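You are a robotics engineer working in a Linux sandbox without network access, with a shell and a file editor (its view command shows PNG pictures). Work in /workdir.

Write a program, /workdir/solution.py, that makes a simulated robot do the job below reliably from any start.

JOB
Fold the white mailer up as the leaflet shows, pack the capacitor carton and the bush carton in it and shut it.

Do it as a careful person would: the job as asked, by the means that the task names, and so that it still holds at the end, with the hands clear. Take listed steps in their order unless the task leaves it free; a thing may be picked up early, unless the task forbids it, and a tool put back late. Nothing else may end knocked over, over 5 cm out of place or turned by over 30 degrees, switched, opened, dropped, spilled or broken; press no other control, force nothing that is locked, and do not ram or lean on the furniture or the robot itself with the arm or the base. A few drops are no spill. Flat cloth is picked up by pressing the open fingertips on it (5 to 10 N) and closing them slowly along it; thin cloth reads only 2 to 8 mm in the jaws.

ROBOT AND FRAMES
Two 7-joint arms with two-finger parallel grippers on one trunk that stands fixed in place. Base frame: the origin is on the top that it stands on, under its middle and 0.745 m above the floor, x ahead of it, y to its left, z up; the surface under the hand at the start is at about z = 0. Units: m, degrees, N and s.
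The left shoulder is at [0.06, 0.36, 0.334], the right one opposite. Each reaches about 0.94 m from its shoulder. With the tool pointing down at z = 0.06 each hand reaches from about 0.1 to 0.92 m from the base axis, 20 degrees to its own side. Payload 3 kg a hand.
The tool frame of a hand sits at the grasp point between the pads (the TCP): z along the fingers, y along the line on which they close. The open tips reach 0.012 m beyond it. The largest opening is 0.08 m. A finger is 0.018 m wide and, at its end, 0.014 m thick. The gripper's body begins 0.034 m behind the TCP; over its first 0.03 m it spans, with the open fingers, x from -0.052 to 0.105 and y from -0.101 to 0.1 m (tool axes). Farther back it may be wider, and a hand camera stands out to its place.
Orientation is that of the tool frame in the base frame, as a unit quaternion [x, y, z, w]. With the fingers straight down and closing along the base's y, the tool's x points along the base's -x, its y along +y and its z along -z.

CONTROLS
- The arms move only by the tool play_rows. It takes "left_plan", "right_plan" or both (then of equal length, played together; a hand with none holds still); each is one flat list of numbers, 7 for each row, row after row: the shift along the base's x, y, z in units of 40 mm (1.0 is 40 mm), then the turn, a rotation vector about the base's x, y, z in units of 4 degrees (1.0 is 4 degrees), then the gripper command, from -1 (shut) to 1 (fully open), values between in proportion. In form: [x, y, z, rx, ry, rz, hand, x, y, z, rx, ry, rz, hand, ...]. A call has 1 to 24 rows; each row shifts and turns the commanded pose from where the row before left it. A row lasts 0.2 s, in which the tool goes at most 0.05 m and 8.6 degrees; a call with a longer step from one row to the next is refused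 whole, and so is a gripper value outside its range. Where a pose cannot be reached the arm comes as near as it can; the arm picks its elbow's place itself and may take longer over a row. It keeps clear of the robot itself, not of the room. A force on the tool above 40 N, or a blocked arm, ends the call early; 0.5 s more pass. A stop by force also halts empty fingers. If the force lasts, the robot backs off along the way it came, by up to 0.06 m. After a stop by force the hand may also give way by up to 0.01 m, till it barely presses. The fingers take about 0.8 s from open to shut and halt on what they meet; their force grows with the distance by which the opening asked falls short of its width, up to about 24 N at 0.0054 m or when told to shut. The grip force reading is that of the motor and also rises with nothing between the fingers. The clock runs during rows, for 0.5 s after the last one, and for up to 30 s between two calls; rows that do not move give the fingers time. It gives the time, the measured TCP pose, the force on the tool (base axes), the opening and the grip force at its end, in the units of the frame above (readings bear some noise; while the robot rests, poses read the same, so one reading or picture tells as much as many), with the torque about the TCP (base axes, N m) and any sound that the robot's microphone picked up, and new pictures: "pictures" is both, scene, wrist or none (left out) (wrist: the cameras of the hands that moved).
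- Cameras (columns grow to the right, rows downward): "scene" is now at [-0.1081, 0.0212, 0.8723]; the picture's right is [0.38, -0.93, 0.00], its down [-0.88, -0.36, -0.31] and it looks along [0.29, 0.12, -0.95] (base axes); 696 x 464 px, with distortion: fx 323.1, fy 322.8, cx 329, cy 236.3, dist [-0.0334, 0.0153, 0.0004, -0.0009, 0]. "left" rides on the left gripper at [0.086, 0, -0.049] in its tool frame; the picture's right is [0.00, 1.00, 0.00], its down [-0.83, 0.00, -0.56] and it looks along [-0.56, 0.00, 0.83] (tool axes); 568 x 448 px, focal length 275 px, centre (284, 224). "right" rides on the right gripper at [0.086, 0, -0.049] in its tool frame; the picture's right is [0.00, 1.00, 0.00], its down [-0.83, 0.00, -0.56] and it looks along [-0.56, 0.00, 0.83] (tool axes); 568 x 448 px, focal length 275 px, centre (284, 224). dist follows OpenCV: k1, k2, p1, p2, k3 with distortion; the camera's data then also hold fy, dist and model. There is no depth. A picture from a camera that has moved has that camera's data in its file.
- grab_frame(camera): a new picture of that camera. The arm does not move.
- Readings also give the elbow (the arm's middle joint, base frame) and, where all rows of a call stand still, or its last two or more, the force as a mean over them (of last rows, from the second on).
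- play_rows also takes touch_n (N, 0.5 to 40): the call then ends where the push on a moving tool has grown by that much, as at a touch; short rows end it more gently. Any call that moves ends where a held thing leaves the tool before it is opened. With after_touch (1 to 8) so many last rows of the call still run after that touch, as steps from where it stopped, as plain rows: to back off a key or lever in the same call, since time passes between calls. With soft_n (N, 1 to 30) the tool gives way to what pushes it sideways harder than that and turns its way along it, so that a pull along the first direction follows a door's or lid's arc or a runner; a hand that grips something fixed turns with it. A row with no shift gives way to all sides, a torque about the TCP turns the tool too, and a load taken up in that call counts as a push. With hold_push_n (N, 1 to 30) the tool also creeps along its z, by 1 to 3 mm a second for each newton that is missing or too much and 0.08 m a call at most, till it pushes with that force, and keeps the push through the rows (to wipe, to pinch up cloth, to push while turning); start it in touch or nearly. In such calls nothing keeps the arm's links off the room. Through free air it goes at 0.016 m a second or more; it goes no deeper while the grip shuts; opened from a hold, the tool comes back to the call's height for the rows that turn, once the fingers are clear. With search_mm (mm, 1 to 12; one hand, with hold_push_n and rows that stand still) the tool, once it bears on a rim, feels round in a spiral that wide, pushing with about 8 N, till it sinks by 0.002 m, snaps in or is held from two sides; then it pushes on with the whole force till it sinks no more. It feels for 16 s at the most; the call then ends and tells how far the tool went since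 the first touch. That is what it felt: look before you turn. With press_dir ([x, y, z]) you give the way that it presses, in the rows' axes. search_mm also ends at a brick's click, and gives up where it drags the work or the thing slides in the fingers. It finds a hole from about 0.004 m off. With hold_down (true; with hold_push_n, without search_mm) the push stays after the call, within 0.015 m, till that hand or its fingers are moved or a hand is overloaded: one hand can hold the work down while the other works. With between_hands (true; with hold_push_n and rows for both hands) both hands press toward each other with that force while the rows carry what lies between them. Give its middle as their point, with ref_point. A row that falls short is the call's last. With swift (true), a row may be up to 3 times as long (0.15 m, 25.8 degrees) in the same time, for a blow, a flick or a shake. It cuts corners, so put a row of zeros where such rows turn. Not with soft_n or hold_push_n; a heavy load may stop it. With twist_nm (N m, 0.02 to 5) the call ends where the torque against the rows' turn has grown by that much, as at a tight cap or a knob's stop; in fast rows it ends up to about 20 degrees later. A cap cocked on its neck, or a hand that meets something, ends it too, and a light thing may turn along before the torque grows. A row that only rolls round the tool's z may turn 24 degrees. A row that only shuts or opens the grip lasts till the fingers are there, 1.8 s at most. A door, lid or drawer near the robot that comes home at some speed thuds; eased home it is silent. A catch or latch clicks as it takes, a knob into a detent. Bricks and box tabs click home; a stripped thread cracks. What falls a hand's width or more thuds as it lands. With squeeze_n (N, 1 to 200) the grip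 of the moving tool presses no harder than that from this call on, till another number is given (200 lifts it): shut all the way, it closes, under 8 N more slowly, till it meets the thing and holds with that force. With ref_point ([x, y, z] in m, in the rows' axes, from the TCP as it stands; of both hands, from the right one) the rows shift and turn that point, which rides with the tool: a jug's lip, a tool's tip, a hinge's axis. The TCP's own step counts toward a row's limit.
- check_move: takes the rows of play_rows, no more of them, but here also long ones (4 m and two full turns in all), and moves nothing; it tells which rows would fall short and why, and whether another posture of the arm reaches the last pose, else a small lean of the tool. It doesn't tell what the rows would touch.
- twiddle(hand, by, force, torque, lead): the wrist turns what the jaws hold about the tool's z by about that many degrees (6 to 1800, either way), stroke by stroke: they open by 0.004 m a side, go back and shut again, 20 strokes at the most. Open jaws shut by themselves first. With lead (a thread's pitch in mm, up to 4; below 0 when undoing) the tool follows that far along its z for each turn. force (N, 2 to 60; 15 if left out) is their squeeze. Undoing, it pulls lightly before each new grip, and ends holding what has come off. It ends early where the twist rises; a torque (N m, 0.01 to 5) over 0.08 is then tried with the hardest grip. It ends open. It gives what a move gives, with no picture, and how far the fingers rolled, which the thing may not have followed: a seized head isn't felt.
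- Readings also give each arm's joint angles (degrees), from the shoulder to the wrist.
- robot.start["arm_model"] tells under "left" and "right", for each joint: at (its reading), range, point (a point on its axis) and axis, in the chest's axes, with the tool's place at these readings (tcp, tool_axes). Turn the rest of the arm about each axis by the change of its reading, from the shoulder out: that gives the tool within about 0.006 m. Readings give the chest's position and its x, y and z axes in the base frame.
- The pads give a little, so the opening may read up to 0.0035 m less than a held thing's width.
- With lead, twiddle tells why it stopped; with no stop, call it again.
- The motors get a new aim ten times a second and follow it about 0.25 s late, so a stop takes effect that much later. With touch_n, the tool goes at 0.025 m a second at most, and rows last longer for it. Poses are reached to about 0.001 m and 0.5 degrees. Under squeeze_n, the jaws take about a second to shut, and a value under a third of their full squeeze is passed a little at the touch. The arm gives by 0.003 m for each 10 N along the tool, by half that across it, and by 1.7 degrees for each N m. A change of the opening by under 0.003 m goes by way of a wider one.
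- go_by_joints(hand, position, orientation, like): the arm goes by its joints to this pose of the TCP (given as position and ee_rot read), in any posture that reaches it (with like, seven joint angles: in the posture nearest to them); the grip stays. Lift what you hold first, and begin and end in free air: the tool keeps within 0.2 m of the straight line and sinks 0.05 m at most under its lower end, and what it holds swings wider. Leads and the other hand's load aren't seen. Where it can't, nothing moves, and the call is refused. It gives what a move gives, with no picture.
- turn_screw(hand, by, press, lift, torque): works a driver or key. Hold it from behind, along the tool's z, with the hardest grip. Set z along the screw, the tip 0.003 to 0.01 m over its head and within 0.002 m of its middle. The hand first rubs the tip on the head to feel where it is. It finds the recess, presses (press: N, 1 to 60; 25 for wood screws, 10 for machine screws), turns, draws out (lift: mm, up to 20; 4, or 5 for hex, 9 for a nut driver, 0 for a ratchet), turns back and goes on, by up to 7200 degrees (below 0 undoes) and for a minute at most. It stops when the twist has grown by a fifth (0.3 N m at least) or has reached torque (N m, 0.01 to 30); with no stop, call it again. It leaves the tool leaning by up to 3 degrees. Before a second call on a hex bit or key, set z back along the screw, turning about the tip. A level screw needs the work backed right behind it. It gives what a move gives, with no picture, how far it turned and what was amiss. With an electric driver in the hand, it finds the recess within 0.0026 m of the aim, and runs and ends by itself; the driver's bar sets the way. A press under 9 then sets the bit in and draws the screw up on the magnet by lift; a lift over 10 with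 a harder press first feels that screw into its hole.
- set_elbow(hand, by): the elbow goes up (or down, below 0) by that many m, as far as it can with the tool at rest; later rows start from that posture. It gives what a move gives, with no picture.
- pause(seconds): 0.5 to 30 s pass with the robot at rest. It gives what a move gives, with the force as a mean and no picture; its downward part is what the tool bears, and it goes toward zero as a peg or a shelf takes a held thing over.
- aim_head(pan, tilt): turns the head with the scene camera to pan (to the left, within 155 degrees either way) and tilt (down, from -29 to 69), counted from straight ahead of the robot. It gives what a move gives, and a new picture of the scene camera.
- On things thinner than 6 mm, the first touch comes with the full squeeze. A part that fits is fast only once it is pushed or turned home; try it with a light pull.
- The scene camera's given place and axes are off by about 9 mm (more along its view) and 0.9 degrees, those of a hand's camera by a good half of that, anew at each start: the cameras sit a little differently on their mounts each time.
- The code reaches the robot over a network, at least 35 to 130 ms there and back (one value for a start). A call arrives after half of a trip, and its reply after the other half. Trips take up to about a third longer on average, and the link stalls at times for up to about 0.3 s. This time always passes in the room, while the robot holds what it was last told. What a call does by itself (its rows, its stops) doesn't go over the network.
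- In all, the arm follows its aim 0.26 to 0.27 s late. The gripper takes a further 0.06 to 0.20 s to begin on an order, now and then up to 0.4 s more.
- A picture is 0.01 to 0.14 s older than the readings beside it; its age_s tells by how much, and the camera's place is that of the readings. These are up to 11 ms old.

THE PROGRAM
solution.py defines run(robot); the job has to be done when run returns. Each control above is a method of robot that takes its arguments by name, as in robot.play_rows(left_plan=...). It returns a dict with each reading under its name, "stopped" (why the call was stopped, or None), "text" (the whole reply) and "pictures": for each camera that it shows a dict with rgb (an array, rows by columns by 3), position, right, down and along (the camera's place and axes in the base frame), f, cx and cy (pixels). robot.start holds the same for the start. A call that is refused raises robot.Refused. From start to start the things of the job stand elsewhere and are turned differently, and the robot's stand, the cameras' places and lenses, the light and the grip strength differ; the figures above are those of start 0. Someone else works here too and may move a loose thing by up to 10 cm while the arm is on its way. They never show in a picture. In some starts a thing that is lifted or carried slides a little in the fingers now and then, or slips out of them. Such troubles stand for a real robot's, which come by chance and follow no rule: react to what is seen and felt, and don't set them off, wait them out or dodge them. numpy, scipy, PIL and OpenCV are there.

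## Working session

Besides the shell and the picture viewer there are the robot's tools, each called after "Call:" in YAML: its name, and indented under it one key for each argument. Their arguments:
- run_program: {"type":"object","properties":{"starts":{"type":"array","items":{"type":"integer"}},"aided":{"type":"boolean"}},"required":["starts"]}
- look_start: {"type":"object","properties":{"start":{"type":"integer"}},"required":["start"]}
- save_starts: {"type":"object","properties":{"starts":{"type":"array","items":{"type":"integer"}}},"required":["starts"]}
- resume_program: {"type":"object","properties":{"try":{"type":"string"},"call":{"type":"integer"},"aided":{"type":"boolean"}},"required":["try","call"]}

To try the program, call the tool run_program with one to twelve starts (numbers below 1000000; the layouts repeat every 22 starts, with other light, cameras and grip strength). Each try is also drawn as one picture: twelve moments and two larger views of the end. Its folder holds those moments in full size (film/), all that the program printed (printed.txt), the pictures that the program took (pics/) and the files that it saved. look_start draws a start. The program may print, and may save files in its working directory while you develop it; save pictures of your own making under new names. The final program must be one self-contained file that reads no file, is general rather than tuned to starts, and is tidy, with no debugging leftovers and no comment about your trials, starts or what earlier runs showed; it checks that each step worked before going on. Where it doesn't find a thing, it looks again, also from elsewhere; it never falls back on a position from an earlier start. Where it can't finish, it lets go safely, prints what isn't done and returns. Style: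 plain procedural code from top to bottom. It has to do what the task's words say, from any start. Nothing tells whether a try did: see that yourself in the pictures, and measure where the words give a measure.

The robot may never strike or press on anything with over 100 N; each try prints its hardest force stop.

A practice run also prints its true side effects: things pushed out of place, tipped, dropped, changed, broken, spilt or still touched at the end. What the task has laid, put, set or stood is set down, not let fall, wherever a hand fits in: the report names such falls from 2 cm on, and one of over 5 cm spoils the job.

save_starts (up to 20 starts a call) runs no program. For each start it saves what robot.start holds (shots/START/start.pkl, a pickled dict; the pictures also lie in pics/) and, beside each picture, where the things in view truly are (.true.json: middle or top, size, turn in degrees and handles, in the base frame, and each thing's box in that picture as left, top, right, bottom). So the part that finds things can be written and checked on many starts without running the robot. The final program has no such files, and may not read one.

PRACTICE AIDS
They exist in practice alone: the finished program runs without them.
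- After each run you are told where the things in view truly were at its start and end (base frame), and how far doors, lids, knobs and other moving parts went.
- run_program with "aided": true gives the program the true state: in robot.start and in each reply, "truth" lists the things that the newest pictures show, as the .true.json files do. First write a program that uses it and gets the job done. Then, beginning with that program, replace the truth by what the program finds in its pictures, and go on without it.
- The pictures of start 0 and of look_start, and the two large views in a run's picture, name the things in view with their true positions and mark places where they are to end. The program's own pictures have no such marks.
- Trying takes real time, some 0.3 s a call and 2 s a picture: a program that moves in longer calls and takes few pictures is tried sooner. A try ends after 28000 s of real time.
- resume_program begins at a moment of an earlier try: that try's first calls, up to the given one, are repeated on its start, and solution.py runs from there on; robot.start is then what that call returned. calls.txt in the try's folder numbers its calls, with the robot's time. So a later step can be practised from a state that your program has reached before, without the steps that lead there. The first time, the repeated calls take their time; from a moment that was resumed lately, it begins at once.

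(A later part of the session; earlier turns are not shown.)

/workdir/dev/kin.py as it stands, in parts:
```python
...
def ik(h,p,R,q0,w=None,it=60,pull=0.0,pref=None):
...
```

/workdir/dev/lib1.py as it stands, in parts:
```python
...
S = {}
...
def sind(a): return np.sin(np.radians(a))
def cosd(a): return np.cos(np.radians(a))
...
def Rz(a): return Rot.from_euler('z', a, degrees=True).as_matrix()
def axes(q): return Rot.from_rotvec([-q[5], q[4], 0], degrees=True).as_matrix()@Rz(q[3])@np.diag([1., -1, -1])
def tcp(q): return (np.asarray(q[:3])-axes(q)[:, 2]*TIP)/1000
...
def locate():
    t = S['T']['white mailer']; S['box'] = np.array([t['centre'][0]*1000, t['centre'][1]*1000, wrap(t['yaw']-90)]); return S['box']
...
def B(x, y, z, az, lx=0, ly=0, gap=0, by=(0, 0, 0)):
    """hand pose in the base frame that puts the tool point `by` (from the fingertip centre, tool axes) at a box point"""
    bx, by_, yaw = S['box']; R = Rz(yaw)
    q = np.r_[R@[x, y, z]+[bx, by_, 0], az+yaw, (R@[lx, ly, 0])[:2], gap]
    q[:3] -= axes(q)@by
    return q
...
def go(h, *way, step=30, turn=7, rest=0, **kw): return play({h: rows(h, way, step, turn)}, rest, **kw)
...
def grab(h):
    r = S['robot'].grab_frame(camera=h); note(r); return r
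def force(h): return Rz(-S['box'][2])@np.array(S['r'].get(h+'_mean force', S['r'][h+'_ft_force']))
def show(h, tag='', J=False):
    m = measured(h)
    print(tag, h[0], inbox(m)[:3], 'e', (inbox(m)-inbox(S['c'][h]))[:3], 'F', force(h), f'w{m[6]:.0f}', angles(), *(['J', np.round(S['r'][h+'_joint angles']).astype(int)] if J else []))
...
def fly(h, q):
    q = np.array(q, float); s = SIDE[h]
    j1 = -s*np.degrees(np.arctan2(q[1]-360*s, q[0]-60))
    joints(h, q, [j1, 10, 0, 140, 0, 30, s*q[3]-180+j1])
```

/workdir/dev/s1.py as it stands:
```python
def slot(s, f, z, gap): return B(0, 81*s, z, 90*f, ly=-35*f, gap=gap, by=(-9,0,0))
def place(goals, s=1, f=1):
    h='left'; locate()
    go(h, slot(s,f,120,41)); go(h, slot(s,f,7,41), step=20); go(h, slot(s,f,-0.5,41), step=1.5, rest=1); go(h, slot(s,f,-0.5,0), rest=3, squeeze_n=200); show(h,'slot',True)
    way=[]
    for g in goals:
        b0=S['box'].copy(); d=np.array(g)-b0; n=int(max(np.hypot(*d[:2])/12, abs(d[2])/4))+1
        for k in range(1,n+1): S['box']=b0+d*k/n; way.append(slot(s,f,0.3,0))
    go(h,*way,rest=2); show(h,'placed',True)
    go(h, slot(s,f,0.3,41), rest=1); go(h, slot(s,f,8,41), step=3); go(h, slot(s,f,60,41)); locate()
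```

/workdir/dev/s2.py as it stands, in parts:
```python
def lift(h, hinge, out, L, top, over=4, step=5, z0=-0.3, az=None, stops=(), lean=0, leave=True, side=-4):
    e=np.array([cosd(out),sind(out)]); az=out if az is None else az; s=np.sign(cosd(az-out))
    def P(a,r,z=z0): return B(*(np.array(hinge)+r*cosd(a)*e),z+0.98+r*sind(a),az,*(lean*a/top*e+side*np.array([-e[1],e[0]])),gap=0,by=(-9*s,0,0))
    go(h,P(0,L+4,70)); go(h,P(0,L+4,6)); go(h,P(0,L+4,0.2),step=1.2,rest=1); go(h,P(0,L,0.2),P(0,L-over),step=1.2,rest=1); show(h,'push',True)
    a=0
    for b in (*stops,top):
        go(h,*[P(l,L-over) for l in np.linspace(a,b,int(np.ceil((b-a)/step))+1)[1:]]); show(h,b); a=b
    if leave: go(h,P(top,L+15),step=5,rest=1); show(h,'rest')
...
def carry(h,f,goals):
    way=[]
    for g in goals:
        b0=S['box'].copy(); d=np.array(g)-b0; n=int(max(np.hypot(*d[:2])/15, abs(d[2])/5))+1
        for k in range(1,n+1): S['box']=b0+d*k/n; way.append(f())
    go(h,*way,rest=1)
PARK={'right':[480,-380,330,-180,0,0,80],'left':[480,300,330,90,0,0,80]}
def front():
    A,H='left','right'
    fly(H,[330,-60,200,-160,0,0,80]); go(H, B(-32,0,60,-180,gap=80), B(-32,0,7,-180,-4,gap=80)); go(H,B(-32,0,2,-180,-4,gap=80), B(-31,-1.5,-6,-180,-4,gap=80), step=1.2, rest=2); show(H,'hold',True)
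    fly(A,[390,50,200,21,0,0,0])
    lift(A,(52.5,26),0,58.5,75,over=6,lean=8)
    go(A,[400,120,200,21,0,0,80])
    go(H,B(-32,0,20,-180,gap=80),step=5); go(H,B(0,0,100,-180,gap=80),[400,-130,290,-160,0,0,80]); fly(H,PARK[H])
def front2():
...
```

Call:
run_program:
  starts: [0]
  aided: true

```text
start 0: the program crashed; ended at 51 s after 24 calls; force stops 0; side effects: none; picture: runs/041_start0/film.png
truly, at the start (base frame, m): white mailer middle [0.19, -0.055, 0.002], turned 111.0 degrees; capacitor carton middle [0.035, 0.228, 0.009], turned -47.0 degrees; white mailer inside top [0.187, -0.057, 0.003], turned 111.0 degrees; bush carton middle [0.17, 0.215, 0.009], turned -129.0 degrees; mailer leaflet middle [0.495, -0.199, 0.133], turned -80.0 degrees; yellow t-shirt middle [0.311, 0.308, 0.032], its own corners (two of the hem, then the upper outer ends) [[0.29, 0.365, 0.001], [0.337, 0.315, 0.001], [0.301, 0.202, 0.004], [0.275, 0.28, 0.001]], the middle of its top edge [0.278, 0.293, 0.059], 18% lying open; switch base leaflet middle [0.579, 0.662, 0.468], turned -90.0 degrees; green shorts middle [0.601, 0.264, 0.031], its own corners (two of the hem, then the upper outer ends) [[0.638, 0.233, 0.001], [0.675, 0.33, 0.002], [0.484, 0.33, 0.002], [0.559, 0.211, 0.002]], the middle of its top edge [0.5, 0.178, 0.001], 22% lying open; white mailer left front ear middle [0.304, -0.127, 0.002], turned to -0.0 degrees (shut 90.0, open 0.0); white mailer front wall middle [0.267, -0.026, 0.002], turned to 0.0 degrees (shut 90.0, open 0.0); white mailer right front ear middle [0.227, 0.075, 0.002], turned to -0.0 degrees (shut 90.0, open 0.0); white mailer left outer wall middle [0.233, -0.165, 0.002], turned to -0.0 degrees (shut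 90.0, open 0.0); white mailer left wall top middle [0.245, -0.196, 0.002], turned to 0.0 degrees (shut 90.0, open 0.0); white mailer left inner wall middle [0.256, -0.226, 0.002], turned to 0.0 degrees (shut 90.0, open 0.0)
truly, at the end (base frame, m): white mailer middle [0.274, -0.14, 0.002], turned 91.0 degrees; capacitor carton middle [0.035, 0.228, 0.009], turned -47.0 degrees; bush carton middle [0.17, 0.215, 0.009], turned -129.0 degrees; white mailer front wall middle [0.341, -0.14, 0.027], turned to 61.1 degrees (shut 90.0, open 0.0); white mailer right outer wall middle [0.273, -0.022, 0.002], turned to 0.0 degrees (shut 90.0, open 0.0); white mailer left front ear middle [0.341, -0.248, 0.026], turned to 0.0 degrees (shut 90.0, open 0.0); white mailer back wall middle [0.192, -0.141, 0.002], turned to 0.1 degrees (shut 90.0, open 0.0); white mailer right wall top middle [0.272, 0.01, 0.002], turned to -0.0 degrees (shut 90.0, open 0.0); white mailer right back ear middle [0.192, -0.033, 0.002], turned to 0.1 degrees (shut 90.0, open 0.0); white mailer left outer wall middle [0.275, -0.258, 0.002], turned to 0.1 degrees (shut 90.0, open 0.0); mailer leaflet middle [0.495, -0.199, 0.133], turned -80.0 degrees; white mailer right inner wall middle [0.272, 0.043, 0.002], turned to -0.0 degrees (shut 90.0, open 0.0); white mailer left back ear middle [0.195, -0.249, 0.002], turned to 0.3 degrees (shut 90.0, open 0.0); white mailer left wall top middle [0.276, -0.291, 0.002], turned to -0.0 degrees (shut 90.0, open 0.0); white mailer lid middle [0.112, -0.142, 0.002], turned to 0.1 degrees (shut 90.0, open 0.0); white mailer left inner wall middle [0.276, -0.324, 0.002], turned to -0.0 degrees (shut 90.0, open 0.0)
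truly, parts that move: white mailer left front ear turns from 90 (shut) to 0 (open) degrees: -0 at the start, -0 to -0 on the way, 0 at the end; white mailer front wall turns from 90 (shut) to 0 (open) degrees: 0 at the start, 0 to 119.2 on the way, 61.1 at the end; white mailer right front ear turns from 90 (shut) to 0 (open) degrees: -0 at the start, -0 to -0 on the way, -0 at the end; white mailer left outer wall turns from 90 (shut) to 0 (open) degrees: -0 at the start, -0 to 0.2 on the way, 0.1 at the end; white mailer left wall top turns from 90 (shut) to 0 (open) degrees: 0 at the start, 0 to 0 on the way, -0 at the end; white mailer left inner wall turns from 90 (shut) to 0 (open) degrees: 0 at the start, 0 to 0 on the way, -0 at the end; white mailer right outer wall turns from 90 (shut) to 0 (open) degrees: -0 at the start, -0 to 0.1 on the way, 0 at the end; white mailer left back ear turns from 90 (shut) to 0 (open) degrees: 0 at the start, 0 to 0.3 on the way, 0.3 at the end
hold r [-31.5  -0.5   3. ] e [-0.5  1.   9. ] F [-5.  -1.6 29.2] w80 |+ |- @[191. -55.   2.] 21 tilt 0 J [ 89  20 -24 167 -35  -9  81]
push l [120.1  25.5   1. ] e [ 6.1 -0.5  0.3] F [14.   0.4 -0.3] w0 |+ |- @[190. -55.   2.] 21 tilt 0 J [ 52  24   2 147 -10  13 -94]
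75 l [77.4 25.  56.5] e [ 2.4 -1.   6.4] F [ 8.4  9.  17.6] w0 F=74 |+ |- @[190. -55.   2.] 21 tilt 0
rest l [81.  25.6 71. ] e [ 0.5 -0.4  0.6] F [-1.1  0.2 -1. ] w0 F=35 |+ |- @[190. -55.   2.] 21 tilt 0
grip l [52.2 26.3 20.5] e [-0.3  0.3  1. ] F [ 0.1 -0.3  1.5] w6 F=76 B=1 |+ |- @[184. -56.   3.] 21 tilt 1
120 l [42.3 25.8 20. ] e [ 0.4 -0.2  1.6] F [0.3 0.5 1.7] w3 F=119 B=2 |+ |- @[188. -54.   3.] 21 tilt 2 J [101  24 -26 145 -51  28  56]
back l [47.  24.8 22.1] e [-0.3 -1.2  1.3] F [-0.1 -0.5 -0.2] w3 F=102 B=2 |+ |- @[189. -55.   3.] 21 tilt 2
carry l [47.2 24.5 21.7] e [ 0.2 -1.5 -0.1] F [-0.4  0.5  0.3] w3 F=103 B=2 |+ |- @[ 284. -140.    3.] 0 tilt 2 J [ 67  31  -7 128 -34  17   4]
free l [ 39.9  25.4 107.3] e [-1.1  0.1 -1.8] F [ 0.   0.4 -0.4] w80 F=61 |+ |- @[ 274. -140.    2.] 1 tilt 0
Traceback (most recent call last):
  File "solution.py", line 12, in run
    try: main()
         ~~~~^^
  File "solution.py", line 173, in main
    fly(A,B(-190,100,110,0))
    ~~~^^^^^^^^^^^^^^^^^^^^^
  File "solution.py", line 122, in fly
    joints(h, q, [j1, 10, 0, 140, 0, 30, s*q[3]-180+j1])
    ~~~~~~^^^^^^^^^^^^^^^^^^^^^^^^^^^^^^^^^^^^^^^^^^^^^^
  File "solution.py", line 99, in joints
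    S['r'] = S['robot'].go_by_joints(hand=h, position=[float(v) for v in tcp(q)], orientation=[float(v) for v in Rot.from_matrix(axes(q)).as_quat()], **kw); note(S['r'])
             ~~~~~~~~~~~~~~~~~~~~~~~^^^^^^^^^^^^^^^^^^^^^^^^^^^^^^^^^^^^^^^^^^^^^^^^^^^^^^^^^^^^^^^^^^^^^^^^^^^^^^^^^^^^^^^^^^^^^^^^^^^^^^^^^^^^^^^^^^^^^^^
Refused: it found no way there; nothing moved
```

```bash
cd /workdir && tail -3 runs/041_start0/calls.txt; cat dev/lib1.py dev/s1.py dev/s2.py > solution.py; cat >> solution.py <<'EOF'
def main():
    A,H='left','right'
    fly(A,[200,20,130,0,0,0,0]); go(A,[100,-30,100,0,0,0,0]); show(A,'',True)
    fly(H,[400,-130,290,-180,0,0,80])
    go(H,B(25,0,110,-180,-4,gap=80),B(25,0,6,-180,-4,gap=80)); go(H,B(42+12,0,6,-180,-4,gap=80),step=4); locate(); go(H,B(20,30,8,-180,-4,gap=80),step=10)
    go(H,B(20,30,-4,-180,-4,gap=80),step=1.2,rest=2); show(H,'hold',True)
    grab('scene')
    lift(A,(-52.5,100),180,148,50,over=2,az=0,stops=(10,25),side=4)
    grab('scene')
EOF
```

```text
21 48.5 s play_rows
22 49.6 s play_rows
23 50.8 s play_rows
```

Call:
resume_program:
  try: "041_start0"
  call: 23
  aided: true

```text
start 0: the program ran to its end; ended at 80 s after 18 calls; force stops 0; side effects: spares mailer is still touched; spares mailer left dust is still touched; picture: runs/042_start0/film.png
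truly, at the start (base frame, m): white mailer middle [0.19, -0.055, 0.002], turned 111.0 degrees; capacitor carton middle [0.035, 0.228, 0.009], turned -47.0 degrees; white mailer inside top [0.187, -0.057, 0.003], turned 111.0 degrees; bush carton middle [0.17, 0.215, 0.009], turned -129.0 degrees; mailer leaflet middle [0.495, -0.199, 0.133], turned -80.0 degrees; yellow t-shirt middle [0.311, 0.308, 0.032], its own corners (two of the hem, then the upper outer ends) [[0.29, 0.365, 0.001], [0.337, 0.315, 0.001], [0.301, 0.202, 0.004], [0.275, 0.28, 0.001]], the middle of its top edge [0.278, 0.293, 0.059], 18% lying open; switch base leaflet middle [0.579, 0.662, 0.468], turned -90.0 degrees; green shorts middle [0.601, 0.264, 0.031], its own corners (two of the hem, then the upper outer ends) [[0.638, 0.233, 0.001], [0.675, 0.33, 0.002], [0.484, 0.33, 0.002], [0.559, 0.211, 0.002]], the middle of its top edge [0.5, 0.178, 0.001], 22% lying open; white mailer left front ear middle [0.304, -0.127, 0.002], turned to -0.0 degrees (shut 90.0, open 0.0); white mailer front wall middle [0.267, -0.026, 0.002], turned to 0.0 degrees (shut 90.0, open 0.0); white mailer right front ear middle [0.227, 0.075, 0.002], turned to -0.0 degrees (shut 90.0, open 0.0); white mailer left outer wall middle [0.233, -0.165, 0.002], turned to -0.0 degrees (shut 90.0, open 0.0); white mailer left wall top middle [0.245, -0.196, 0.002], turned to 0.0 degrees (shut 90.0, open 0.0); white mailer left inner wall middle [0.256, -0.226, 0.002], turned to 0.0 degrees (shut 90.0, open 0.0)
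truly, at the end (base frame, m): white mailer middle [0.282, -0.14, 0.002], turned 91.0 degrees; capacitor carton middle [0.035, 0.228, 0.009], turned -47.0 degrees; white mailer inside top [0.278, -0.14, 0.003], turned 91.0 degrees; white mailer front wall middle [0.351, -0.139, 0.026], turned to 55.3 degrees (shut 90.0, open 0.0); white mailer right outer wall middle [0.281, -0.022, 0.002], turned to 0.0 degrees (shut 90.0, open 0.0); white mailer right front ear middle [0.349, -0.031, 0.025], turned to -0.0 degrees (shut 90.0, open 0.0); white mailer back wall middle [0.2, -0.141, 0.005], turned to 7.7 degrees (shut 90.0, open 0.0); white mailer tuck flap middle [0.05, -0.142, 0.051], turned to -0.4 degrees (shut 90.0, open 0.0); white mailer lid middle [0.123, -0.141, 0.026], turned to 11.5 degrees (shut 90.0, open 0.0); white mailer left outer wall middle [0.283, -0.258, 0.002], turned to 0.1 degrees (shut 90.0, open 0.0); white mailer left back ear middle [0.203, -0.248, 0.005], turned to 0.2 degrees (shut 90.0, open 0.0); white mailer left inner wall middle [0.284, -0.323, 0.002], turned to -0.0 degrees (shut 90.0, open 0.0); mailer leaflet middle [0.495, -0.199, 0.133], turned -80.0 degrees; white mailer left lid wing middle [0.124, -0.24, 0.027], turned to 2.7 degrees (shut 90.0, open 0.0); yellow t-shirt middle [0.311, 0.308, 0.032], its own corners (two of the hem, then the upper outer ends) [[0.29, 0.365, 0.001], [0.337, 0.315, 0.001], [0.301, 0.202, 0.004], [0.275, 0.28, 0.001]], the middle of its top edge [0.278, 0.293, 0.059], 18% lying open
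truly, parts that move: white mailer left front ear turns from 90 (shut) to 0 (open) degrees: -0 at the start, -0 to -0 on the way, 0 at the end; white mailer front wall turns from 90 (shut) to 0 (open) degrees: 0 at the start, 0 to 119.2 on the way, 55.3 at the end; white mailer right front ear turns from 90 (shut) to 0 (open) degrees: -0 at the start, -0 to -0 on the way, -0 at the end; white mailer left outer wall turns from 90 (shut) to 0 (open) degrees: -0 at the start, -0 to 0.2 on the way, 0.1 at the end; white mailer left wall top turns from 90 (shut) to 0 (open) degrees: 0 at the start, 0 to 0 on the way, -0 at the end; white mailer left inner wall turns from 90 (shut) to 0 (open) degrees: 0 at the start, 0 to 0 on the way, -0 at the end; white mailer right outer wall turns from 90 (shut) to 0 (open) degrees: -0 at the start, -0 to 0.1 on the way, 0 at the end; white mailer left back ear turns from 90 (shut) to 0 (open) degrees: 0 at the start, 0 to 0.3 on the way, 0.2 at the end
 l [-172.8  112.5   98.1] e [-0.7 -0.5 -1.9] F [ 0.1 -0.2  0.6] w0 F=61 |+ |- @[ 274. -140.    2.] 1 tilt 0 J [ 82   2   3 158  -1  21 -95]
hold r [19.6 30.5  3.3] e [-0.4  0.5  7.3] F [ 3.1 -2.8 24. ] w80 F=55 |+ |- @[ 282. -140.    2.] 1 tilt 0 J [ 47  20 -11 158 -58  -2  93]
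push l [-211.4  100.     1.6] e [-3.9  0.   0.9] F [-10.1  -0.2   3.5] w0 F=55 |+ |- @[ 282. -140.    2.] 1 tilt 0 J [ 53  27  27 147 -44  18 -59]
10 l [-208.3  100.9   25.6] e [-3.   0.9 -0.4] F [-7.6  0.3  1. ] w0 F=55 B=6 lid=5 |+ w=4 |- @[ 282. -140.    2.] 1 tilt 0
25 l [-195.7  101.1   62.9] e [-1.9  1.1  0.5] F [-7.3  1.2  1.6] w0 F=55 B=15 lid=14 |+ w=8 |- w=-2 @[ 282. -140.    2.] 1 tilt 0
50 l [-153.    99.1  112.4] e [ 2.3 -0.9 -0.1] F [ 0.6 -0.1  0.3] w0 F=55 B=8 lid=12 |+ |- w=3 @[ 282. -140.    2.] 1 tilt 0
rest l [-164.8  100.6  125.3] e [ 1.5  0.6 -0.2] F [ 0.2 -0.  -0.3] w0 F=55 B=8 lid=12 |+ |- w=3 @[ 282. -140.    2.] 1 tilt 0
```

```bash
cd /workdir && cat runs/042_start0/calls.txt | tail -19; cat dev/lib1.py dev/s1.py dev/s2.py > solution.py; cat >> solution.py <<'EOF'
def main():
    h,H='left','right'
    S['c'][h][6]=0
    L=150
    P=lambda a,r,z=0: B(-52.5-r*cosd(a),100,z+1+r*sind(a),0,0,-4,by=(9,0,0))
    show(h,'start')
    go(h,P(0,L-1),step=1.2,rest=2); show(h,'touch')
    d=[float(v) for v in Rz(S['box'][2])@[1,0,0]]
    for a0,a1 in ((0,12),(12,24),(24,36),(36,48)):
        go(h,*[P(a,L-1) for a in np.linspace(a0,a1,7)[1:]],hold_push_n=3.5,press_dir=d); show(h,a1)
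    go(h,P(48,L+20),rest=2); show(h,'rest')
EOF
```

```text
23 50.8 s play_rows
24 51.8 s pause
25 55.0 s go_by_joints
26 56.4 s play_rows
27 58.1 s go_by_joints
28 60.9 s play_rows
29 63.0 s play_rows
30 64.4 s play_rows
31 67.4 s play_rows
32 67.4 s grab_frame
33 69.6 s play_rows
34 70.8 s play_rows
35 72.5 s play_rows
36 74.5 s play_rows
37 75.4 s play_rows
38 76.6 s play_rows
39 78.1 s play_rows
40 79.7 s play_rows
41 79.7 s grab_frame
```

Call:
resume_program:
  try: "042_start0"
  call: 35
  aided: true

```text
start 0: the program ran to its end; ended at 83 s after 7 calls; force stops 0; side effects: spares mailer is still touched; picture: runs/043_start0/film.png
truly, at the start (base frame, m): white mailer middle [0.19, -0.055, 0.002], turned 111.0 degrees; capacitor carton middle [0.035, 0.228, 0.009], turned -47.0 degrees; white mailer inside top [0.187, -0.057, 0.003], turned 111.0 degrees; bush carton middle [0.17, 0.215, 0.009], turned -129.0 degrees; mailer leaflet middle [0.495, -0.199, 0.133], turned -80.0 degrees; yellow t-shirt middle [0.311, 0.308, 0.032], its own corners (two of the hem, then the upper outer ends) [[0.29, 0.365, 0.001], [0.337, 0.315, 0.001], [0.301, 0.202, 0.004], [0.275, 0.28, 0.001]], the middle of its top edge [0.278, 0.293, 0.059], 18% lying open; switch base leaflet middle [0.579, 0.662, 0.468], turned -90.0 degrees; green shorts middle [0.601, 0.264, 0.031], its own corners (two of the hem, then the upper outer ends) [[0.638, 0.233, 0.001], [0.675, 0.33, 0.002], [0.484, 0.33, 0.002], [0.559, 0.211, 0.002]], the middle of its top edge [0.5, 0.178, 0.001], 22% lying open; white mailer left front ear middle [0.304, -0.127, 0.002], turned to -0.0 degrees (shut 90.0, open 0.0); white mailer front wall middle [0.267, -0.026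, 0.002], turned to 0.0 degrees (shut 90.0, open 0.0); white mailer right front ear middle [0.227, 0.075, 0.002], turned to -0.0 degrees (shut 90.0, open 0.0); white mailer left outer wall middle [0.233, -0.165, 0.002], turned to -0.0 degrees (shut 90.0, open 0.0); white mailer left wall top middle [0.245, -0.196, 0.002], turned to 0.0 degrees (shut 90.0, open 0.0); white mailer left inner wall middle [0.256, -0.226, 0.002], turned to 0.0 degrees (shut 90.0, open 0.0)
truly, at the end (base frame, m): white mailer middle [0.282, -0.14, 0.002], turned 91.0 degrees; capacitor carton middle [0.035, 0.228, 0.009], turned -47.0 degrees; white mailer inside top [0.278, -0.14, 0.003], turned 91.0 degrees; white mailer front wall middle [0.351, -0.139, 0.026], turned to 55.3 degrees (shut 90.0, open 0.0); white mailer right outer wall middle [0.28, -0.022, 0.002], turned to 0.0 degrees (shut 90.0, open 0.0); white mailer right front ear middle [0.348, -0.031, 0.025], turned to -0.0 degrees (shut 90.0, open 0.0); white mailer back wall middle [0.2, -0.141, 0.002], turned to 0.4 degrees (shut 90.0, open 0.0); white mailer left front ear middle [0.352, -0.247, 0.025], turned to 0.0 degrees (shut 90.0, open 0.0); white mailer left outer wall middle [0.284, -0.258, 0.002], turned to 0.1 degrees (shut 90.0, open 0.0); white mailer lid middle [0.119, -0.143, 0.002], turned to -0.6 degrees (shut 90.0, open 0.0); white mailer left back ear middle [0.203, -0.249, 0.002], turned to 0.2 degrees (shut 90.0, open 0.0); white mailer left wall top middle [0.284, -0.291, 0.002], turned to -0.0 degrees (shut 90.0, open 0.0); white mailer tuck flap middle [0.043, -0.144, 0.002], turned to 0.1 degrees (shut 90.0, open 0.0); white mailer left inner wall middle [0.285, -0.323, 0.002], turned to -0.0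 degrees (shut 90.0, open 0.0); mailer leaflet middle [0.495, -0.199, 0.133], turned -80.0 degrees; white mailer left lid wing middle [0.12, -0.241, 0.002], turned to 0.2 degrees (shut 90.0, open 0.0)
truly, parts that move: white mailer left front ear turns from 90 (shut) to 0 (open) degrees: -0 at the start, -0 to -0 on the way, 0 at the end; white mailer front wall turns from 90 (shut) to 0 (open) degrees: 0 at the start, 0 to 61.1 on the way, 55.3 at the end; white mailer right front ear turns from 90 (shut) to 0 (open) degrees: -0 at the start, -0 to -0 on the way, -0 at the end; white mailer left outer wall turns from 90 (shut) to 0 (open) degrees: -0 at the start, -0 to 0.1 on the way, 0.1 at the end; white mailer left wall top turns from 90 (shut) to 0 (open) degrees: 0 at the start, 0 to 0 on the way, -0 at the end; white mailer left inner wall turns from 90 (shut) to 0 (open) degrees: 0 at the start, 0 to 0 on the way, -0 at the end; white mailer right outer wall turns from 90 (shut) to 0 (open) degrees: 0 at the start, 0 to 0 on the way, 0 at the end; white mailer back wall turns from 90 (shut) to 0 (open) degrees: 0.1 at the start, -0.1 to 8 on the way, 0.4 at the end
start l [-212.6  100.4    1.2] e [0. 0. 0.] F [-0.1  0.   0.3] w0 F=55 |+ |- @[ 282. -140.    2.] 1 tilt 0
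touch l [-212.   100.1    1.5] e [-1.5  0.1  0.5] F [-2.5  1.9  0.6] w0 F=55 |+ |- @[ 282. -140.    2.] 1 tilt 0
12 l [-209.   100.2   31.6] e [-1.7  0.2 -0.3] F [-1.2  1.1 -0.6] w0 F=55 B=8 lid=5 |+ w=2 |- @[ 282. -140.    2.] 1 tilt 0
24 l [-196.4   99.8   62.2] e [ 1.2 -0.2  0.6] F [0.1 0.4 0.4] w0 F=55 |+ w=1 |- @[ 282. -140.    2.] 1 tilt 0
36 l [-174.4   99.    88.8] e [ 7.6 -1.   0.2] F [-1.3  0.1 -0.6] w0 F=55 |+ w=1 |- @[ 282. -140.    2.] 1 tilt 0
48 l [-148.1   99.3  111.9] e [13.1 -0.7  0.2] F [-0.6  0.8  0.4] w0 F=55 |+ w=1 |- @[ 282. -140.    2.] 1 tilt 0
rest l [-161.7   99.9  126.2] e [13.6 -0.1 -1.1] F [-0.2  0.3  0.1] w0 F=55 |+ w=1 |- @[ 282. -140.    2.] 1 tilt 0
```

```bash
cd /workdir
cat >> dev/s2.py <<'EOF'
def tilt(a,lam,gap=0,y=60,r=20): return B(-52.5+105*cosd(a)-r*sind(lam),y,1.5+105*sind(a)+r*cosd(lam),90,lx=-lam,gap=gap)
def front2():
    A,H='left','right'
    locate()
    fly(A,B(90,60,130,90,gap=80)); go(A,B(70,60,60,90,gap=80),B(70,60,11,90,gap=80))
    go(A,B(64,60,13,90,gap=30),tilt(0,0,r=18),step=2.5,rest=2); show(A,'grip')
    go(A,tilt(0,10,r=19)); carry(A,lambda:tilt(0,10,r=19),[(245,-70,0)]); show(A,'carry',True); locate()
    P=lambda z:B(-88,-20,z,-180,-4,gap=80)
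    go(H,[330,-260,260,-180,0,0,80],[200,-130,130,-180,0,0,80],P(60),P(8)); go(H,P(-3),step=1.2,rest=2); show(H,'hold',True)
    for a0,a1 in ((0,20),(20,45),(45,65),(65,30)):
        go(A,*[tilt(a,10-a/6.5) for a in np.linspace(a0,a1,6)[1:]],rest=1); show(A,a1); print(force(H))
    go(H,P(15),step=4); go(H,P(60),[200,-180,130,-180,0,0,80],[330,-260,260,-180,0,0,80],PARK[H]); show(H,'away',True)
    carry(A,lambda:tilt(30,5),[(255,-135,0)]); go(A,*[tilt(a,5) for a in (20,10,0)]); show(A,'down',True)
EOF
cat dev/lib1.py dev/s1.py dev/s2.py > solution.py; cat >> solution.py <<'EOF'
def main():
    A,H='left','right'
    front2()
EOF
cat runs/041_start0/calls.txt | tr '\n' ';'
```

```text
1 1.0 s pause;2 2.7 s go_by_joints;3 5.5 s play_rows;4 8.9 s play_rows;5 12.4 s go_by_joints;6 14.2 s play_rows;7 15.3 s play_rows;8 17.1 s play_rows;9 19.8 s play_rows;10 23.4 s play_rows;11 25.1 s play_rows;12 27.5 s play_rows;13 29.2 s play_rows;14 32.4 s play_rows;15 34.1 s go_by_joints;16 37.6 s go_by_joints;17 39.3 s play_rows;18 42.0 s play_rows;19 44.5 s play_rows;20 45.7 s play_rows;21 48.5 s play_rows;22 49.6 s play_rows;23 50.8 s play_rows;
```

Call:
resume_program:
  try: "041_start0"
  call: 15
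  aided: true

```text
start 0: the program ran to its end; ended at 49 s after 7 calls; force stops 0; side effects: spares mailer front is still touched; picture: runs/044_start0/film.png
truly, at the start (base frame, m): white mailer middle [0.19, -0.055, 0.002], turned 111.0 degrees; capacitor carton middle [0.035, 0.228, 0.009], turned -47.0 degrees; white mailer inside top [0.187, -0.057, 0.003], turned 111.0 degrees; bush carton middle [0.17, 0.215, 0.009], turned -129.0 degrees; mailer leaflet middle [0.495, -0.199, 0.133], turned -80.0 degrees; yellow t-shirt middle [0.311, 0.308, 0.032], its own corners (two of the hem, then the upper outer ends) [[0.29, 0.365, 0.001], [0.337, 0.315, 0.001], [0.301, 0.202, 0.004], [0.275, 0.28, 0.001]], the middle of its top edge [0.278, 0.293, 0.059], 18% lying open; switch base leaflet middle [0.579, 0.662, 0.468], turned -90.0 degrees; green shorts middle [0.601, 0.264, 0.031], its own corners (two of the hem, then the upper outer ends) [[0.638, 0.233, 0.001], [0.675, 0.33, 0.002], [0.484, 0.33, 0.002], [0.559, 0.211, 0.002]], the middle of its top edge [0.5, 0.178, 0.001], 22% lying open; white mailer left front ear middle [0.304, -0.127, 0.002], turned to -0.0 degrees (shut 90.0, open 0.0); white mailer front wall middle [0.267, -0.026, 0.002], turned to 0.0 degrees (shut 90.0, open 0.0); white mailer right front ear middle [0.227, 0.075, 0.002], turned to -0.0 degrees (shut 90.0, open 0.0); white mailer left outer wall middle [0.233, -0.165, 0.002], turned to -0.0 degrees (shut 90.0, open 0.0); white mailer left wall top middle [0.245, -0.196, 0.002], turned to 0.0 degrees (shut 90.0, open 0.0); white mailer left inner wall middle [0.256, -0.226, 0.002], turned to 0.0 degrees (shut 90.0, open 0.0)
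truly, at the end (base frame, m): white mailer middle [0.245, -0.068, 0.004], turned 90.0 degrees; capacitor carton middle [0.035, 0.228, 0.009], turned -47.0 degrees; white mailer inside top [0.241, -0.068, 0.005], turned 90.0 degrees; bush carton middle [0.17, 0.215, 0.009], turned -129.0 degrees; white mailer front wall middle [0.293, -0.068, 0.034], turned to 97.2 degrees (shut 90.0, open 0.0); white mailer right outer wall middle [0.245, 0.05, 0.004], turned to 0.3 degrees (shut 90.0, open 0.0); white mailer right inner wall middle [0.245, 0.115, 0.004], turned to -0.0 degrees (shut 90.0, open 0.0); white mailer right back ear middle [0.165, 0.04, 0.002], turned to 0.3 degrees (shut 90.0, open 0.0); white mailer back wall middle [0.163, -0.068, 0.002], turned to 2.0 degrees (shut 90.0, open 0.0); white mailer left front ear middle [0.293, -0.176, 0.034], turned to 0.0 degrees (shut 90.0, open 0.0); white mailer left outer wall middle [0.245, -0.186, 0.004], turned to 0.0 degrees (shut 90.0, open 0.0); white mailer left back ear middle [0.165, -0.176, 0.002], turned to 0.1 degrees (shut 90.0, open 0.0); white mailer left wall top middle [0.245, -0.219, 0.004], turned to 0.0 degrees (shut 90.0, open 0.0); white mailer left inner wall middle [0.245, -0.251, 0.004], turned to 0.0 degrees (shut 90.0, open 0.0); white mailer left lid wing middle [0.082, -0.167, 0.002], turned to 0.0 degrees (shut 90.0, open 0.0); white mailer right lid wing middle [0.082, 0.03, 0.002], turned to 0.2 degrees (shut 90.0, open 0.0)
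truly, parts that move: white mailer left front ear turns from 90 (shut) to 0 (open) degrees: -0 at the start, -0 to -0 on the way, 0 at the end; white mailer front wall turns from 90 (shut) to 0 (open) degrees: 0 at the start, 0 to 97.2 on the way, 97.2 at the end; white mailer right front ear turns from 90 (shut) to 0 (open) degrees: -0 at the start, -0 to -0 on the way, -0 at the end; white mailer left outer wall turns from 90 (shut) to 0 (open) degrees: -0 at the start, -0 to 0.1 on the way, 0 at the end; white mailer left wall top turns from 90 (shut) to 0 (open) degrees: 0 at the start, 0 to 0 on the way, 0 at the end; white mailer left inner wall turns from 90 (shut) to 0 (open) degrees: 0 at the start, 0 to 0 on the way, 0 at the end; white mailer right outer wall turns from 90 (shut) to 0 (open) degrees: -0 at the start, -0 to 0.3 on the way, 0.3 at the end; white mailer left back ear turns from 90 (shut) to 0 (open) degrees: 0 at the start, 0 to 0.1 on the way, 0.1 at the end
grip l [52.6 60.6 20.4] e [0.1 0.6 0.9] F [0.6 0.  0.9] w6 F=76 B=2 |+ |- @[184. -55.   3.] 21 tilt 2
carry l [50.6 60.4 21.3] e [1.4 0.4 1.1] F [ 1.1 -0.3  1.6] w3 F=97 B=2 |+ |- @[245. -68.   4.] 0 tilt 2 J [ 75  22 -17 149 -23   5  -8]
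   !! ['right hand out of reach, approached as far as the arm can: row 14 (row 14: the arm would meet the other arm; short by 0.009 m and 0.0 degrees)']
ABORT at [ 224.6 -151.6  150.2 -180.3   -0.1   -0.1   79.9] r [-20.4 -83.6 150.2] e [ 67.6 -63.6 142.2] F [-0.7  0.7  0.7] w80 F=97 B=2 |+ |- @[245. -68.   4.] 0 tilt 2 J [  0 -66  72 174  70  68   7]
```

```bash
cd /workdir && python3 - <<'EOF'
import sys; sys.path.insert(0,'dev')
from kin import *
exec(open('dev/lib1.py').read())
print('   r:',*[f'{r:9d}' for r in range(250,480,25)])
for z in (0,50,100,150,200,250,300,350):
    row=[]
    for r in range(250,480,25):
        q=np.array([60+r,-360,z,-180,0,0,0.]); j,e,P=ik('right',tcp(q),axes(q),[0,0,0,150,0,30,0],w=[1,1,0,1,0,1,1])
        row.append(f'{j[1]:4.0f}/{j[3]:3.0f}'+('!' if e>1e-3 else ' '))
    print(f'{z:5d}',*row)
EOF
```

```text
   r:       250       275       300       325       350       375       400       425       450       475
    0   17/174!   17/173    18/169    18/165    20/161    21/157    22/153    24/148    26/144    28/139 
   50   -4/174!    0/174!    3/172     5/168     7/164    10/160    12/155    14/151    17/146    19/141 
  100  -25/174!  -17/174!  -12/174    -8/170    -4/165    -1/161     2/156     5/152     8/147    11/142 
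  150  -41/174!  -31/174!  -25/174   -19/169   -15/165   -11/160    -7/156    -3/151     1/147     4/142 
  200  -50/174!  -41/174!  -35/171   -29/167   -24/163   -19/159   -14/154   -10/150    -6/145    -2/141 
  250  -56/174!  -48/171   -42/167   -36/163   -30/159   -25/155   -20/151   -16/147   -11/143    -7/138 
  300  -59/168   -52/165   -46/162   -40/158   -35/155   -29/151   -25/147   -20/143   -15/139   -11/134 
  350  -60/161   -54/158   -48/156   -42/152   -37/149   -32/145   -27/142   -23/138   -18/134   -14/129 
```

```bash
cd /workdir
python3 - <<'EOF'
s=open('dev/s2.py').read()
s=s.replace("go(H,B(0,0,100,-180,gap=80),[400,-130,290,-160,0,0,80]); fly(H,PARK[H])","go(H,B(0,0,80,-180,gap=80),[290,-140,100,-170,0,0,80],LOW)")
s=s.replace("PARK={","LOW=[340,-220,100,-180,0,0,80]\nPARK={")
s=s.replace("go(H,[330,-260,260,-180,0,0,80],[200,-130,130,-180,0,0,80],P(60),P(8))","go(H,[260,-155,70,-180,0,0,80],[220,-150,40,-180,0,0,80],[165,-120,20,-180,0,0,80],P(8))")
s=s.replace("go(H,P(60),[200,-180,130,-180,0,0,80],[330,-260,260,-180,0,0,80],PARK[H]); show(H,'away',True)","grab('scene'); raise Stop")
open('dev/s2.py','w').write(s)
EOF
cat dev/lib1.py dev/s1.py dev/s2.py > solution.py; cat >> solution.py <<'EOF'
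def main():
    A,H='left','right'
    front(); front2()
EOF
```

```text
(no output)
```

Call:
run_program:
  starts: [0]
  aided: true

```text
start 0: the program ran to its end; ended at 44 s after 20 calls; force stops 1, the hardest at 40 N; side effects: spares mailer front is still touched; picture: runs/045_start0/film.png
truly, at the start (base frame, m): white mailer middle [0.19, -0.055, 0.002], turned 111.0 degrees; capacitor carton middle [0.035, 0.228, 0.009], turned -47.0 degrees; white mailer inside top [0.187, -0.057, 0.003], turned 111.0 degrees; bush carton middle [0.17, 0.215, 0.009], turned -129.0 degrees; mailer leaflet middle [0.495, -0.199, 0.133], turned -80.0 degrees; yellow t-shirt middle [0.311, 0.308, 0.032], its own corners (two of the hem, then the upper outer ends) [[0.29, 0.365, 0.001], [0.337, 0.315, 0.001], [0.301, 0.202, 0.004], [0.275, 0.28, 0.001]], the middle of its top edge [0.278, 0.293, 0.059], 18% lying open; switch base leaflet middle [0.579, 0.662, 0.468], turned -90.0 degrees; green shorts middle [0.601, 0.264, 0.031], its own corners (two of the hem, then the upper outer ends) [[0.638, 0.233, 0.001], [0.675, 0.33, 0.002], [0.484, 0.33, 0.002], [0.559, 0.211, 0.002]], the middle of its top edge [0.5, 0.178, 0.001], 22% lying open; white mailer left front ear middle [0.304, -0.127, 0.002], turned to -0.0 degrees (shut 90.0, open 0.0); white mailer front wall middle [0.267, -0.026, 0.002], turned to 0.0 degrees (shut 90.0, open 0.0); white mailer right front ear middle [0.227, 0.075, 0.002], turned to -0.0 degrees (shut 90.0, open 0.0); white mailer left outer wall middle [0.233, -0.165, 0.002], turned to -0.0 degrees (shut 90.0, open 0.0); white mailer left wall top middle [0.245, -0.196, 0.002], turned to 0.0 degrees (shut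 90.0, open 0.0); white mailer left inner wall middle [0.256, -0.226, 0.002], turned to 0.0 degrees (shut 90.0, open 0.0)
truly, at the end (base frame, m): white mailer middle [0.238, -0.068, 0.003], turned 90.0 degrees; capacitor carton middle [0.035, 0.228, 0.009], turned -47.0 degrees; white mailer inside top [0.234, -0.068, 0.004], turned 90.0 degrees; bush carton middle [0.17, 0.215, 0.009], turned -129.0 degrees; white mailer front wall middle [0.294, -0.068, 0.033], turned to 81.4 degrees (shut 90.0, open 0.0); white mailer left front ear middle [0.294, -0.176, 0.032], turned to 0.0 degrees (shut 90.0, open 0.0); white mailer right outer wall middle [0.238, 0.05, 0.003], turned to 0.3 degrees (shut 90.0, open 0.0); white mailer left outer wall middle [0.238, -0.186, 0.003], turned to 0.0 degrees (shut 90.0, open 0.0); white mailer left wall top middle [0.238, -0.219, 0.003], turned to 0.0 degrees (shut 90.0, open 0.0); white mailer left inner wall middle [0.238, -0.251, 0.003], turned to 0.0 degrees (shut 90.0, open 0.0); white mailer left back ear middle [0.157, -0.176, 0.002], turned to 0.1 degrees (shut 90.0, open 0.0); white mailer right inner wall middle [0.238, 0.115, 0.003], turned to -0.0 degrees (shut 90.0, open 0.0); white mailer right back ear middle [0.158, 0.04, 0.002], turned to 0.3 degrees (shut 90.0, open 0.0); white mailer back wall middle [0.156, -0.068, 0.002], turned to 1.4 degrees (shut 90.0, open 0.0); white mailer left lid wing middle [0.075, -0.166, 0.002], turned to 0.0 degrees (shut 90.0, open 0.0); mailer leaflet middle [0.495, -0.199, 0.133], turned -80.0 degrees
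truly, parts that move: white mailer left front ear turns from 90 (shut) to 0 (open) degrees: -0 at the start, -0 to -0 on the way, 0 at the end; white mailer front wall turns from 90 (shut) to 0 (open) degrees: 0 at the start, 0 to 81.4 on the way, 81.4 at the end; white mailer right front ear turns from 90 (shut) to 0 (open) degrees: -0 at the start, -0 to -0 on the way, -0 at the end; white mailer left outer wall turns from 90 (shut) to 0 (open) degrees: -0 at the start, -0 to -0 on the way, 0 at the end; white mailer left wall top turns from 90 (shut) to 0 (open) degrees: 0 at the start, 0 to 0 on the way, 0 at the end; white mailer left inner wall turns from 90 (shut) to 0 (open) degrees: 0 at the start, 0 to 0 on the way, 0 at the end; white mailer right outer wall turns from 90 (shut) to 0 (open) degrees: -0 at the start, -0 to 0.3 on the way, 0.3 at the end; white mailer left back ear turns from 90 (shut) to 0 (open) degrees: 0 at the start, 0 to 0.1 on the way, 0.1 at the end
hold r [-31.5  -0.5   3. ] e [-0.5  1.   9. ] F [-5.  -1.6 29.2] w80 |+ |- @[191. -55.   2.] 21 tilt 0 J [ 89  20 -24 167 -35  -9  81]
push l [120.1  25.5   1. ] e [ 6.1 -0.5  0.3] F [14.   0.4 -0.3] w0 |+ |- @[190. -55.   2.] 21 tilt 0 J [ 52  24   2 147 -10  13 -94]
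75 l [77.4 25.  56.5] e [ 2.4 -1.   6.4] F [ 8.4  9.  17.6] w0 F=74 |+ |- @[190. -55.   2.] 21 tilt 0
rest l [81.  25.6 71. ] e [ 0.5 -0.4  0.6] F [-1.1  0.2 -1. ] w0 F=35 |+ |- @[190. -55.   2.] 21 tilt 0
   !! ['stopped in row 3 (right hand): the force on the tool passed its limit at 40 N (the readings are from after the stop); the commanded pose is now the measured one']
grip l [53.1 61.2 20. ] e [0.6 1.2 0.5] F [0.2 0.1 0.5] w8 F=71 B=1 |+ |- @[183. -55.   3.] 21 tilt 1
carry l [50.5 59.8 21.1] e [ 1.3 -0.2  0.9] F [-1.   0.7 -0.5] w8 F=81 B=1 |+ |- @[238. -68.   3.] 0 tilt 1 J [ 74  22 -17 149 -24   6  -8]
   !! ['right hand out of reach, approached as far as the arm can: row 4 (row 4: the arm would meet the other arm; short by 0.01 m and 0.0 degrees)']
ABORT at [ 265.9 -161.2   74.  -180.    -0.1    0.1   79.9] r [ 27.9 -93.2  74. ] e [115.9 -73.2  66. ] F [ 0.3 -0.6  1. ] w80 F=81 B=1 |+ |- @[238. -68.   3.] 0 tilt 1 J [ -6  -9  63 174  38  13  19]
```

```bash
cd /workdir
cat dev/lib1.py dev/s1.py dev/s2.py > solution.py; cat >> solution.py <<'EOF'
def main():
    h,H='left','right'
    S['c'][h][6]=0
    L=150
    P=lambda a,r,z=0: B(-52.5-r*cosd(a),100,z+0.6+r*sind(a),0,0,-4,by=(9,0,0))
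    d=[float(v) for v in Rz(S['box'][2])@[1,0,0]]
    go(h,P(0,L-1),step=1.2,rest=6,hold_push_n=5.5,press_dir=d); show(h,'touch')
    for a0,a1,n in ((0,8,5.5),(8,16,5.5),(16,24,5),(24,34,4.5),(34,46,4)):
        go(h,*[P(a,L-1) for a in np.linspace(a0,a1,9)[1:]],hold_push_n=n,press_dir=d); show(h,a1)
    go(h,P(48,L+20),rest=2); show(h,'rest')
EOF
```

```text
(no output)
```

Call:
resume_program:
  try: "042_start0"
  call: 35
  aided: true

```text
start 0: the program ran to its end; ended at 88 s after 8 calls; force stops 0; side effects: spares mailer is still touched; picture: runs/046_start0/film.png
truly, at the start (base frame, m): white mailer middle [0.19, -0.055, 0.002], turned 111.0 degrees; capacitor carton middle [0.035, 0.228, 0.009], turned -47.0 degrees; white mailer inside top [0.187, -0.057, 0.003], turned 111.0 degrees; bush carton middle [0.17, 0.215, 0.009], turned -129.0 degrees; mailer leaflet middle [0.495, -0.199, 0.133], turned -80.0 degrees; yellow t-shirt middle [0.311, 0.308, 0.032], its own corners (two of the hem, then the upper outer ends) [[0.29, 0.365, 0.001], [0.337, 0.315, 0.001], [0.301, 0.202, 0.004], [0.275, 0.28, 0.001]], the middle of its top edge [0.278, 0.293, 0.059], 18% lying open; switch base leaflet middle [0.579, 0.662, 0.468], turned -90.0 degrees; green shorts middle [0.601, 0.264, 0.031], its own corners (two of the hem, then the upper outer ends) [[0.638, 0.233, 0.001], [0.675, 0.33, 0.002], [0.484, 0.33, 0.002], [0.559, 0.211, 0.002]], the middle of its top edge [0.5, 0.178, 0.001], 22% lying open; white mailer left front ear middle [0.304, -0.127, 0.002], turned to -0.0 degrees (shut 90.0, open 0.0); white mailer front wall middle [0.267, -0.026, 0.002], turned to 0.0 degrees (shut 90.0, open 0.0); white mailer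 right front ear middle [0.227, 0.075, 0.002], turned to -0.0 degrees (shut 90.0, open 0.0); white mailer left outer wall middle [0.233, -0.165, 0.002], turned to -0.0 degrees (shut 90.0, open 0.0); white mailer left wall top middle [0.245, -0.196, 0.002], turned to 0.0 degrees (shut 90.0, open 0.0); white mailer left inner wall middle [0.256, -0.226, 0.002], turned to 0.0 degrees (shut 90.0, open 0.0)
truly, at the end (base frame, m): white mailer middle [0.282, -0.14, 0.002], turned 91.0 degrees; capacitor carton middle [0.035, 0.228, 0.009], turned -47.0 degrees; white mailer inside top [0.278, -0.14, 0.003], turned 91.0 degrees; white mailer front wall middle [0.351, -0.139, 0.026], turned to 55.3 degrees (shut 90.0, open 0.0); white mailer right outer wall middle [0.28, -0.022, 0.002], turned to 0.0 degrees (shut 90.0, open 0.0); white mailer right front ear middle [0.349, -0.031, 0.025], turned to -0.0 degrees (shut 90.0, open 0.0); white mailer back wall middle [0.2, -0.141, 0.002], turned to 0.7 degrees (shut 90.0, open 0.0); white mailer right lid wing middle [0.117, -0.044, 0.002], turned to 0.8 degrees (shut 90.0, open 0.0); white mailer left outer wall middle [0.284, -0.258, 0.002], turned to 0.1 degrees (shut 90.0, open 0.0); white mailer lid middle [0.119, -0.143, 0.002], turned to -1.0 degrees (shut 90.0, open 0.0); white mailer left back ear middle [0.203, -0.249, 0.002], turned to 0.2 degrees (shut 90.0, open 0.0); white mailer tuck flap middle [0.043, -0.144, 0.002], turned to 0.1 degrees (shut 90.0, open 0.0); white mailer left inner wall middle [0.285, -0.323, 0.002], turned to -0.0 degrees (shut 90.0, open 0.0); mailer leaflet middle [0.495, -0.199, 0.133], turned -80.0 degrees; white mailer left lid wing middle [0.12, -0.241, 0.002], turned to 0.9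 degrees (shut 90.0, open 0.0); yellow t-shirt middle [0.311, 0.308, 0.032], its own corners (two of the hem, then the upper outer ends) [[0.29, 0.365, 0.001], [0.337, 0.315, 0.001], [0.301, 0.202, 0.004], [0.275, 0.28, 0.001]], the middle of its top edge [0.278, 0.293, 0.059], 18% lying open
truly, parts that move: white mailer left front ear turns from 90 (shut) to 0 (open) degrees: -0 at the start, -0 to -0 on the way, -0 at the end; white mailer front wall turns from 90 (shut) to 0 (open) degrees: 0 at the start, 0 to 55.3 on the way, 55.3 at the end; white mailer right front ear turns from 90 (shut) to 0 (open) degrees: -0 at the start, -0 to -0 on the way, -0 at the end; white mailer left outer wall turns from 90 (shut) to 0 (open) degrees: -0 at the start, -0 to 0.1 on the way, 0.1 at the end; white mailer left wall top turns from 90 (shut) to 0 (open) degrees: 0 at the start, 0 to 0 on the way, 0 at the end; white mailer left inner wall turns from 90 (shut) to 0 (open) degrees: 0 at the start, 0 to 0 on the way, -0 at the end; white mailer right lid wing turns from 90 (shut) to 0 (open) degrees: 0.1 at the start, -0 to 4.3 on the way, 0.8 at the end; white mailer right outer wall turns from 90 (shut) to 0 (open) degrees: 0 at the start, 0 to 0 on the way, 0 at the end
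touch l [-211.7   99.9    1. ] e [-1.2 -0.1  0.4] F [-5.9  0.8  0.8] w0 F=55 |+ |- @[ 282. -140.    2.] 1 tilt 0
8 l [-210.2  100.2   20.5] e [-1.2  0.2 -0.8] F [-4.1  2.  -0.2] w0 F=55 B=5 lid=4 |+ w=3 |- @[ 282. -140.    2.] 1 tilt 0
16 l [-206.   100.4   40.8] e [-1.3  0.4 -0.8] F [-3.8  1.6 -0.5] w0 F=55 B=10 lid=8 |+ w=4 |- w=-4 @[ 282. -140.    2.] 1 tilt 0
24 l [-191.9   99.3   60.8] e [ 5.7 -0.7 -0.4] F [-1.  -0.3  0. ] w0 F=55 B=1 lid=-1 |+ w=1 |- w=1 @[ 282. -140.    2.] 1 tilt 0
34 l [-168.8   99.7   83.9] e [16.2 -0.3  0. ] F [-0.6  0.8  0.4] w0 F=55 B=1 lid=-1 |+ w=1 |- @[ 282. -140.    2.] 1 tilt 0
46 l [-139.5   99.2  107.3] e [25.5 -0.8 -0.5] F [ 0.3  0.4 -0.2] w0 F=55 B=1 lid=-1 |+ w=1 |- @[ 282. -140.    2.] 1 tilt 0
rest l [-149.1   98.3  127.3] e [26.1 -1.7  0.4] F [-0.5  0.   0.3] w0 F=55 B=1 lid=-1 |+ w=1 |- @[ 282. -140.    2.] 1 tilt 0
```

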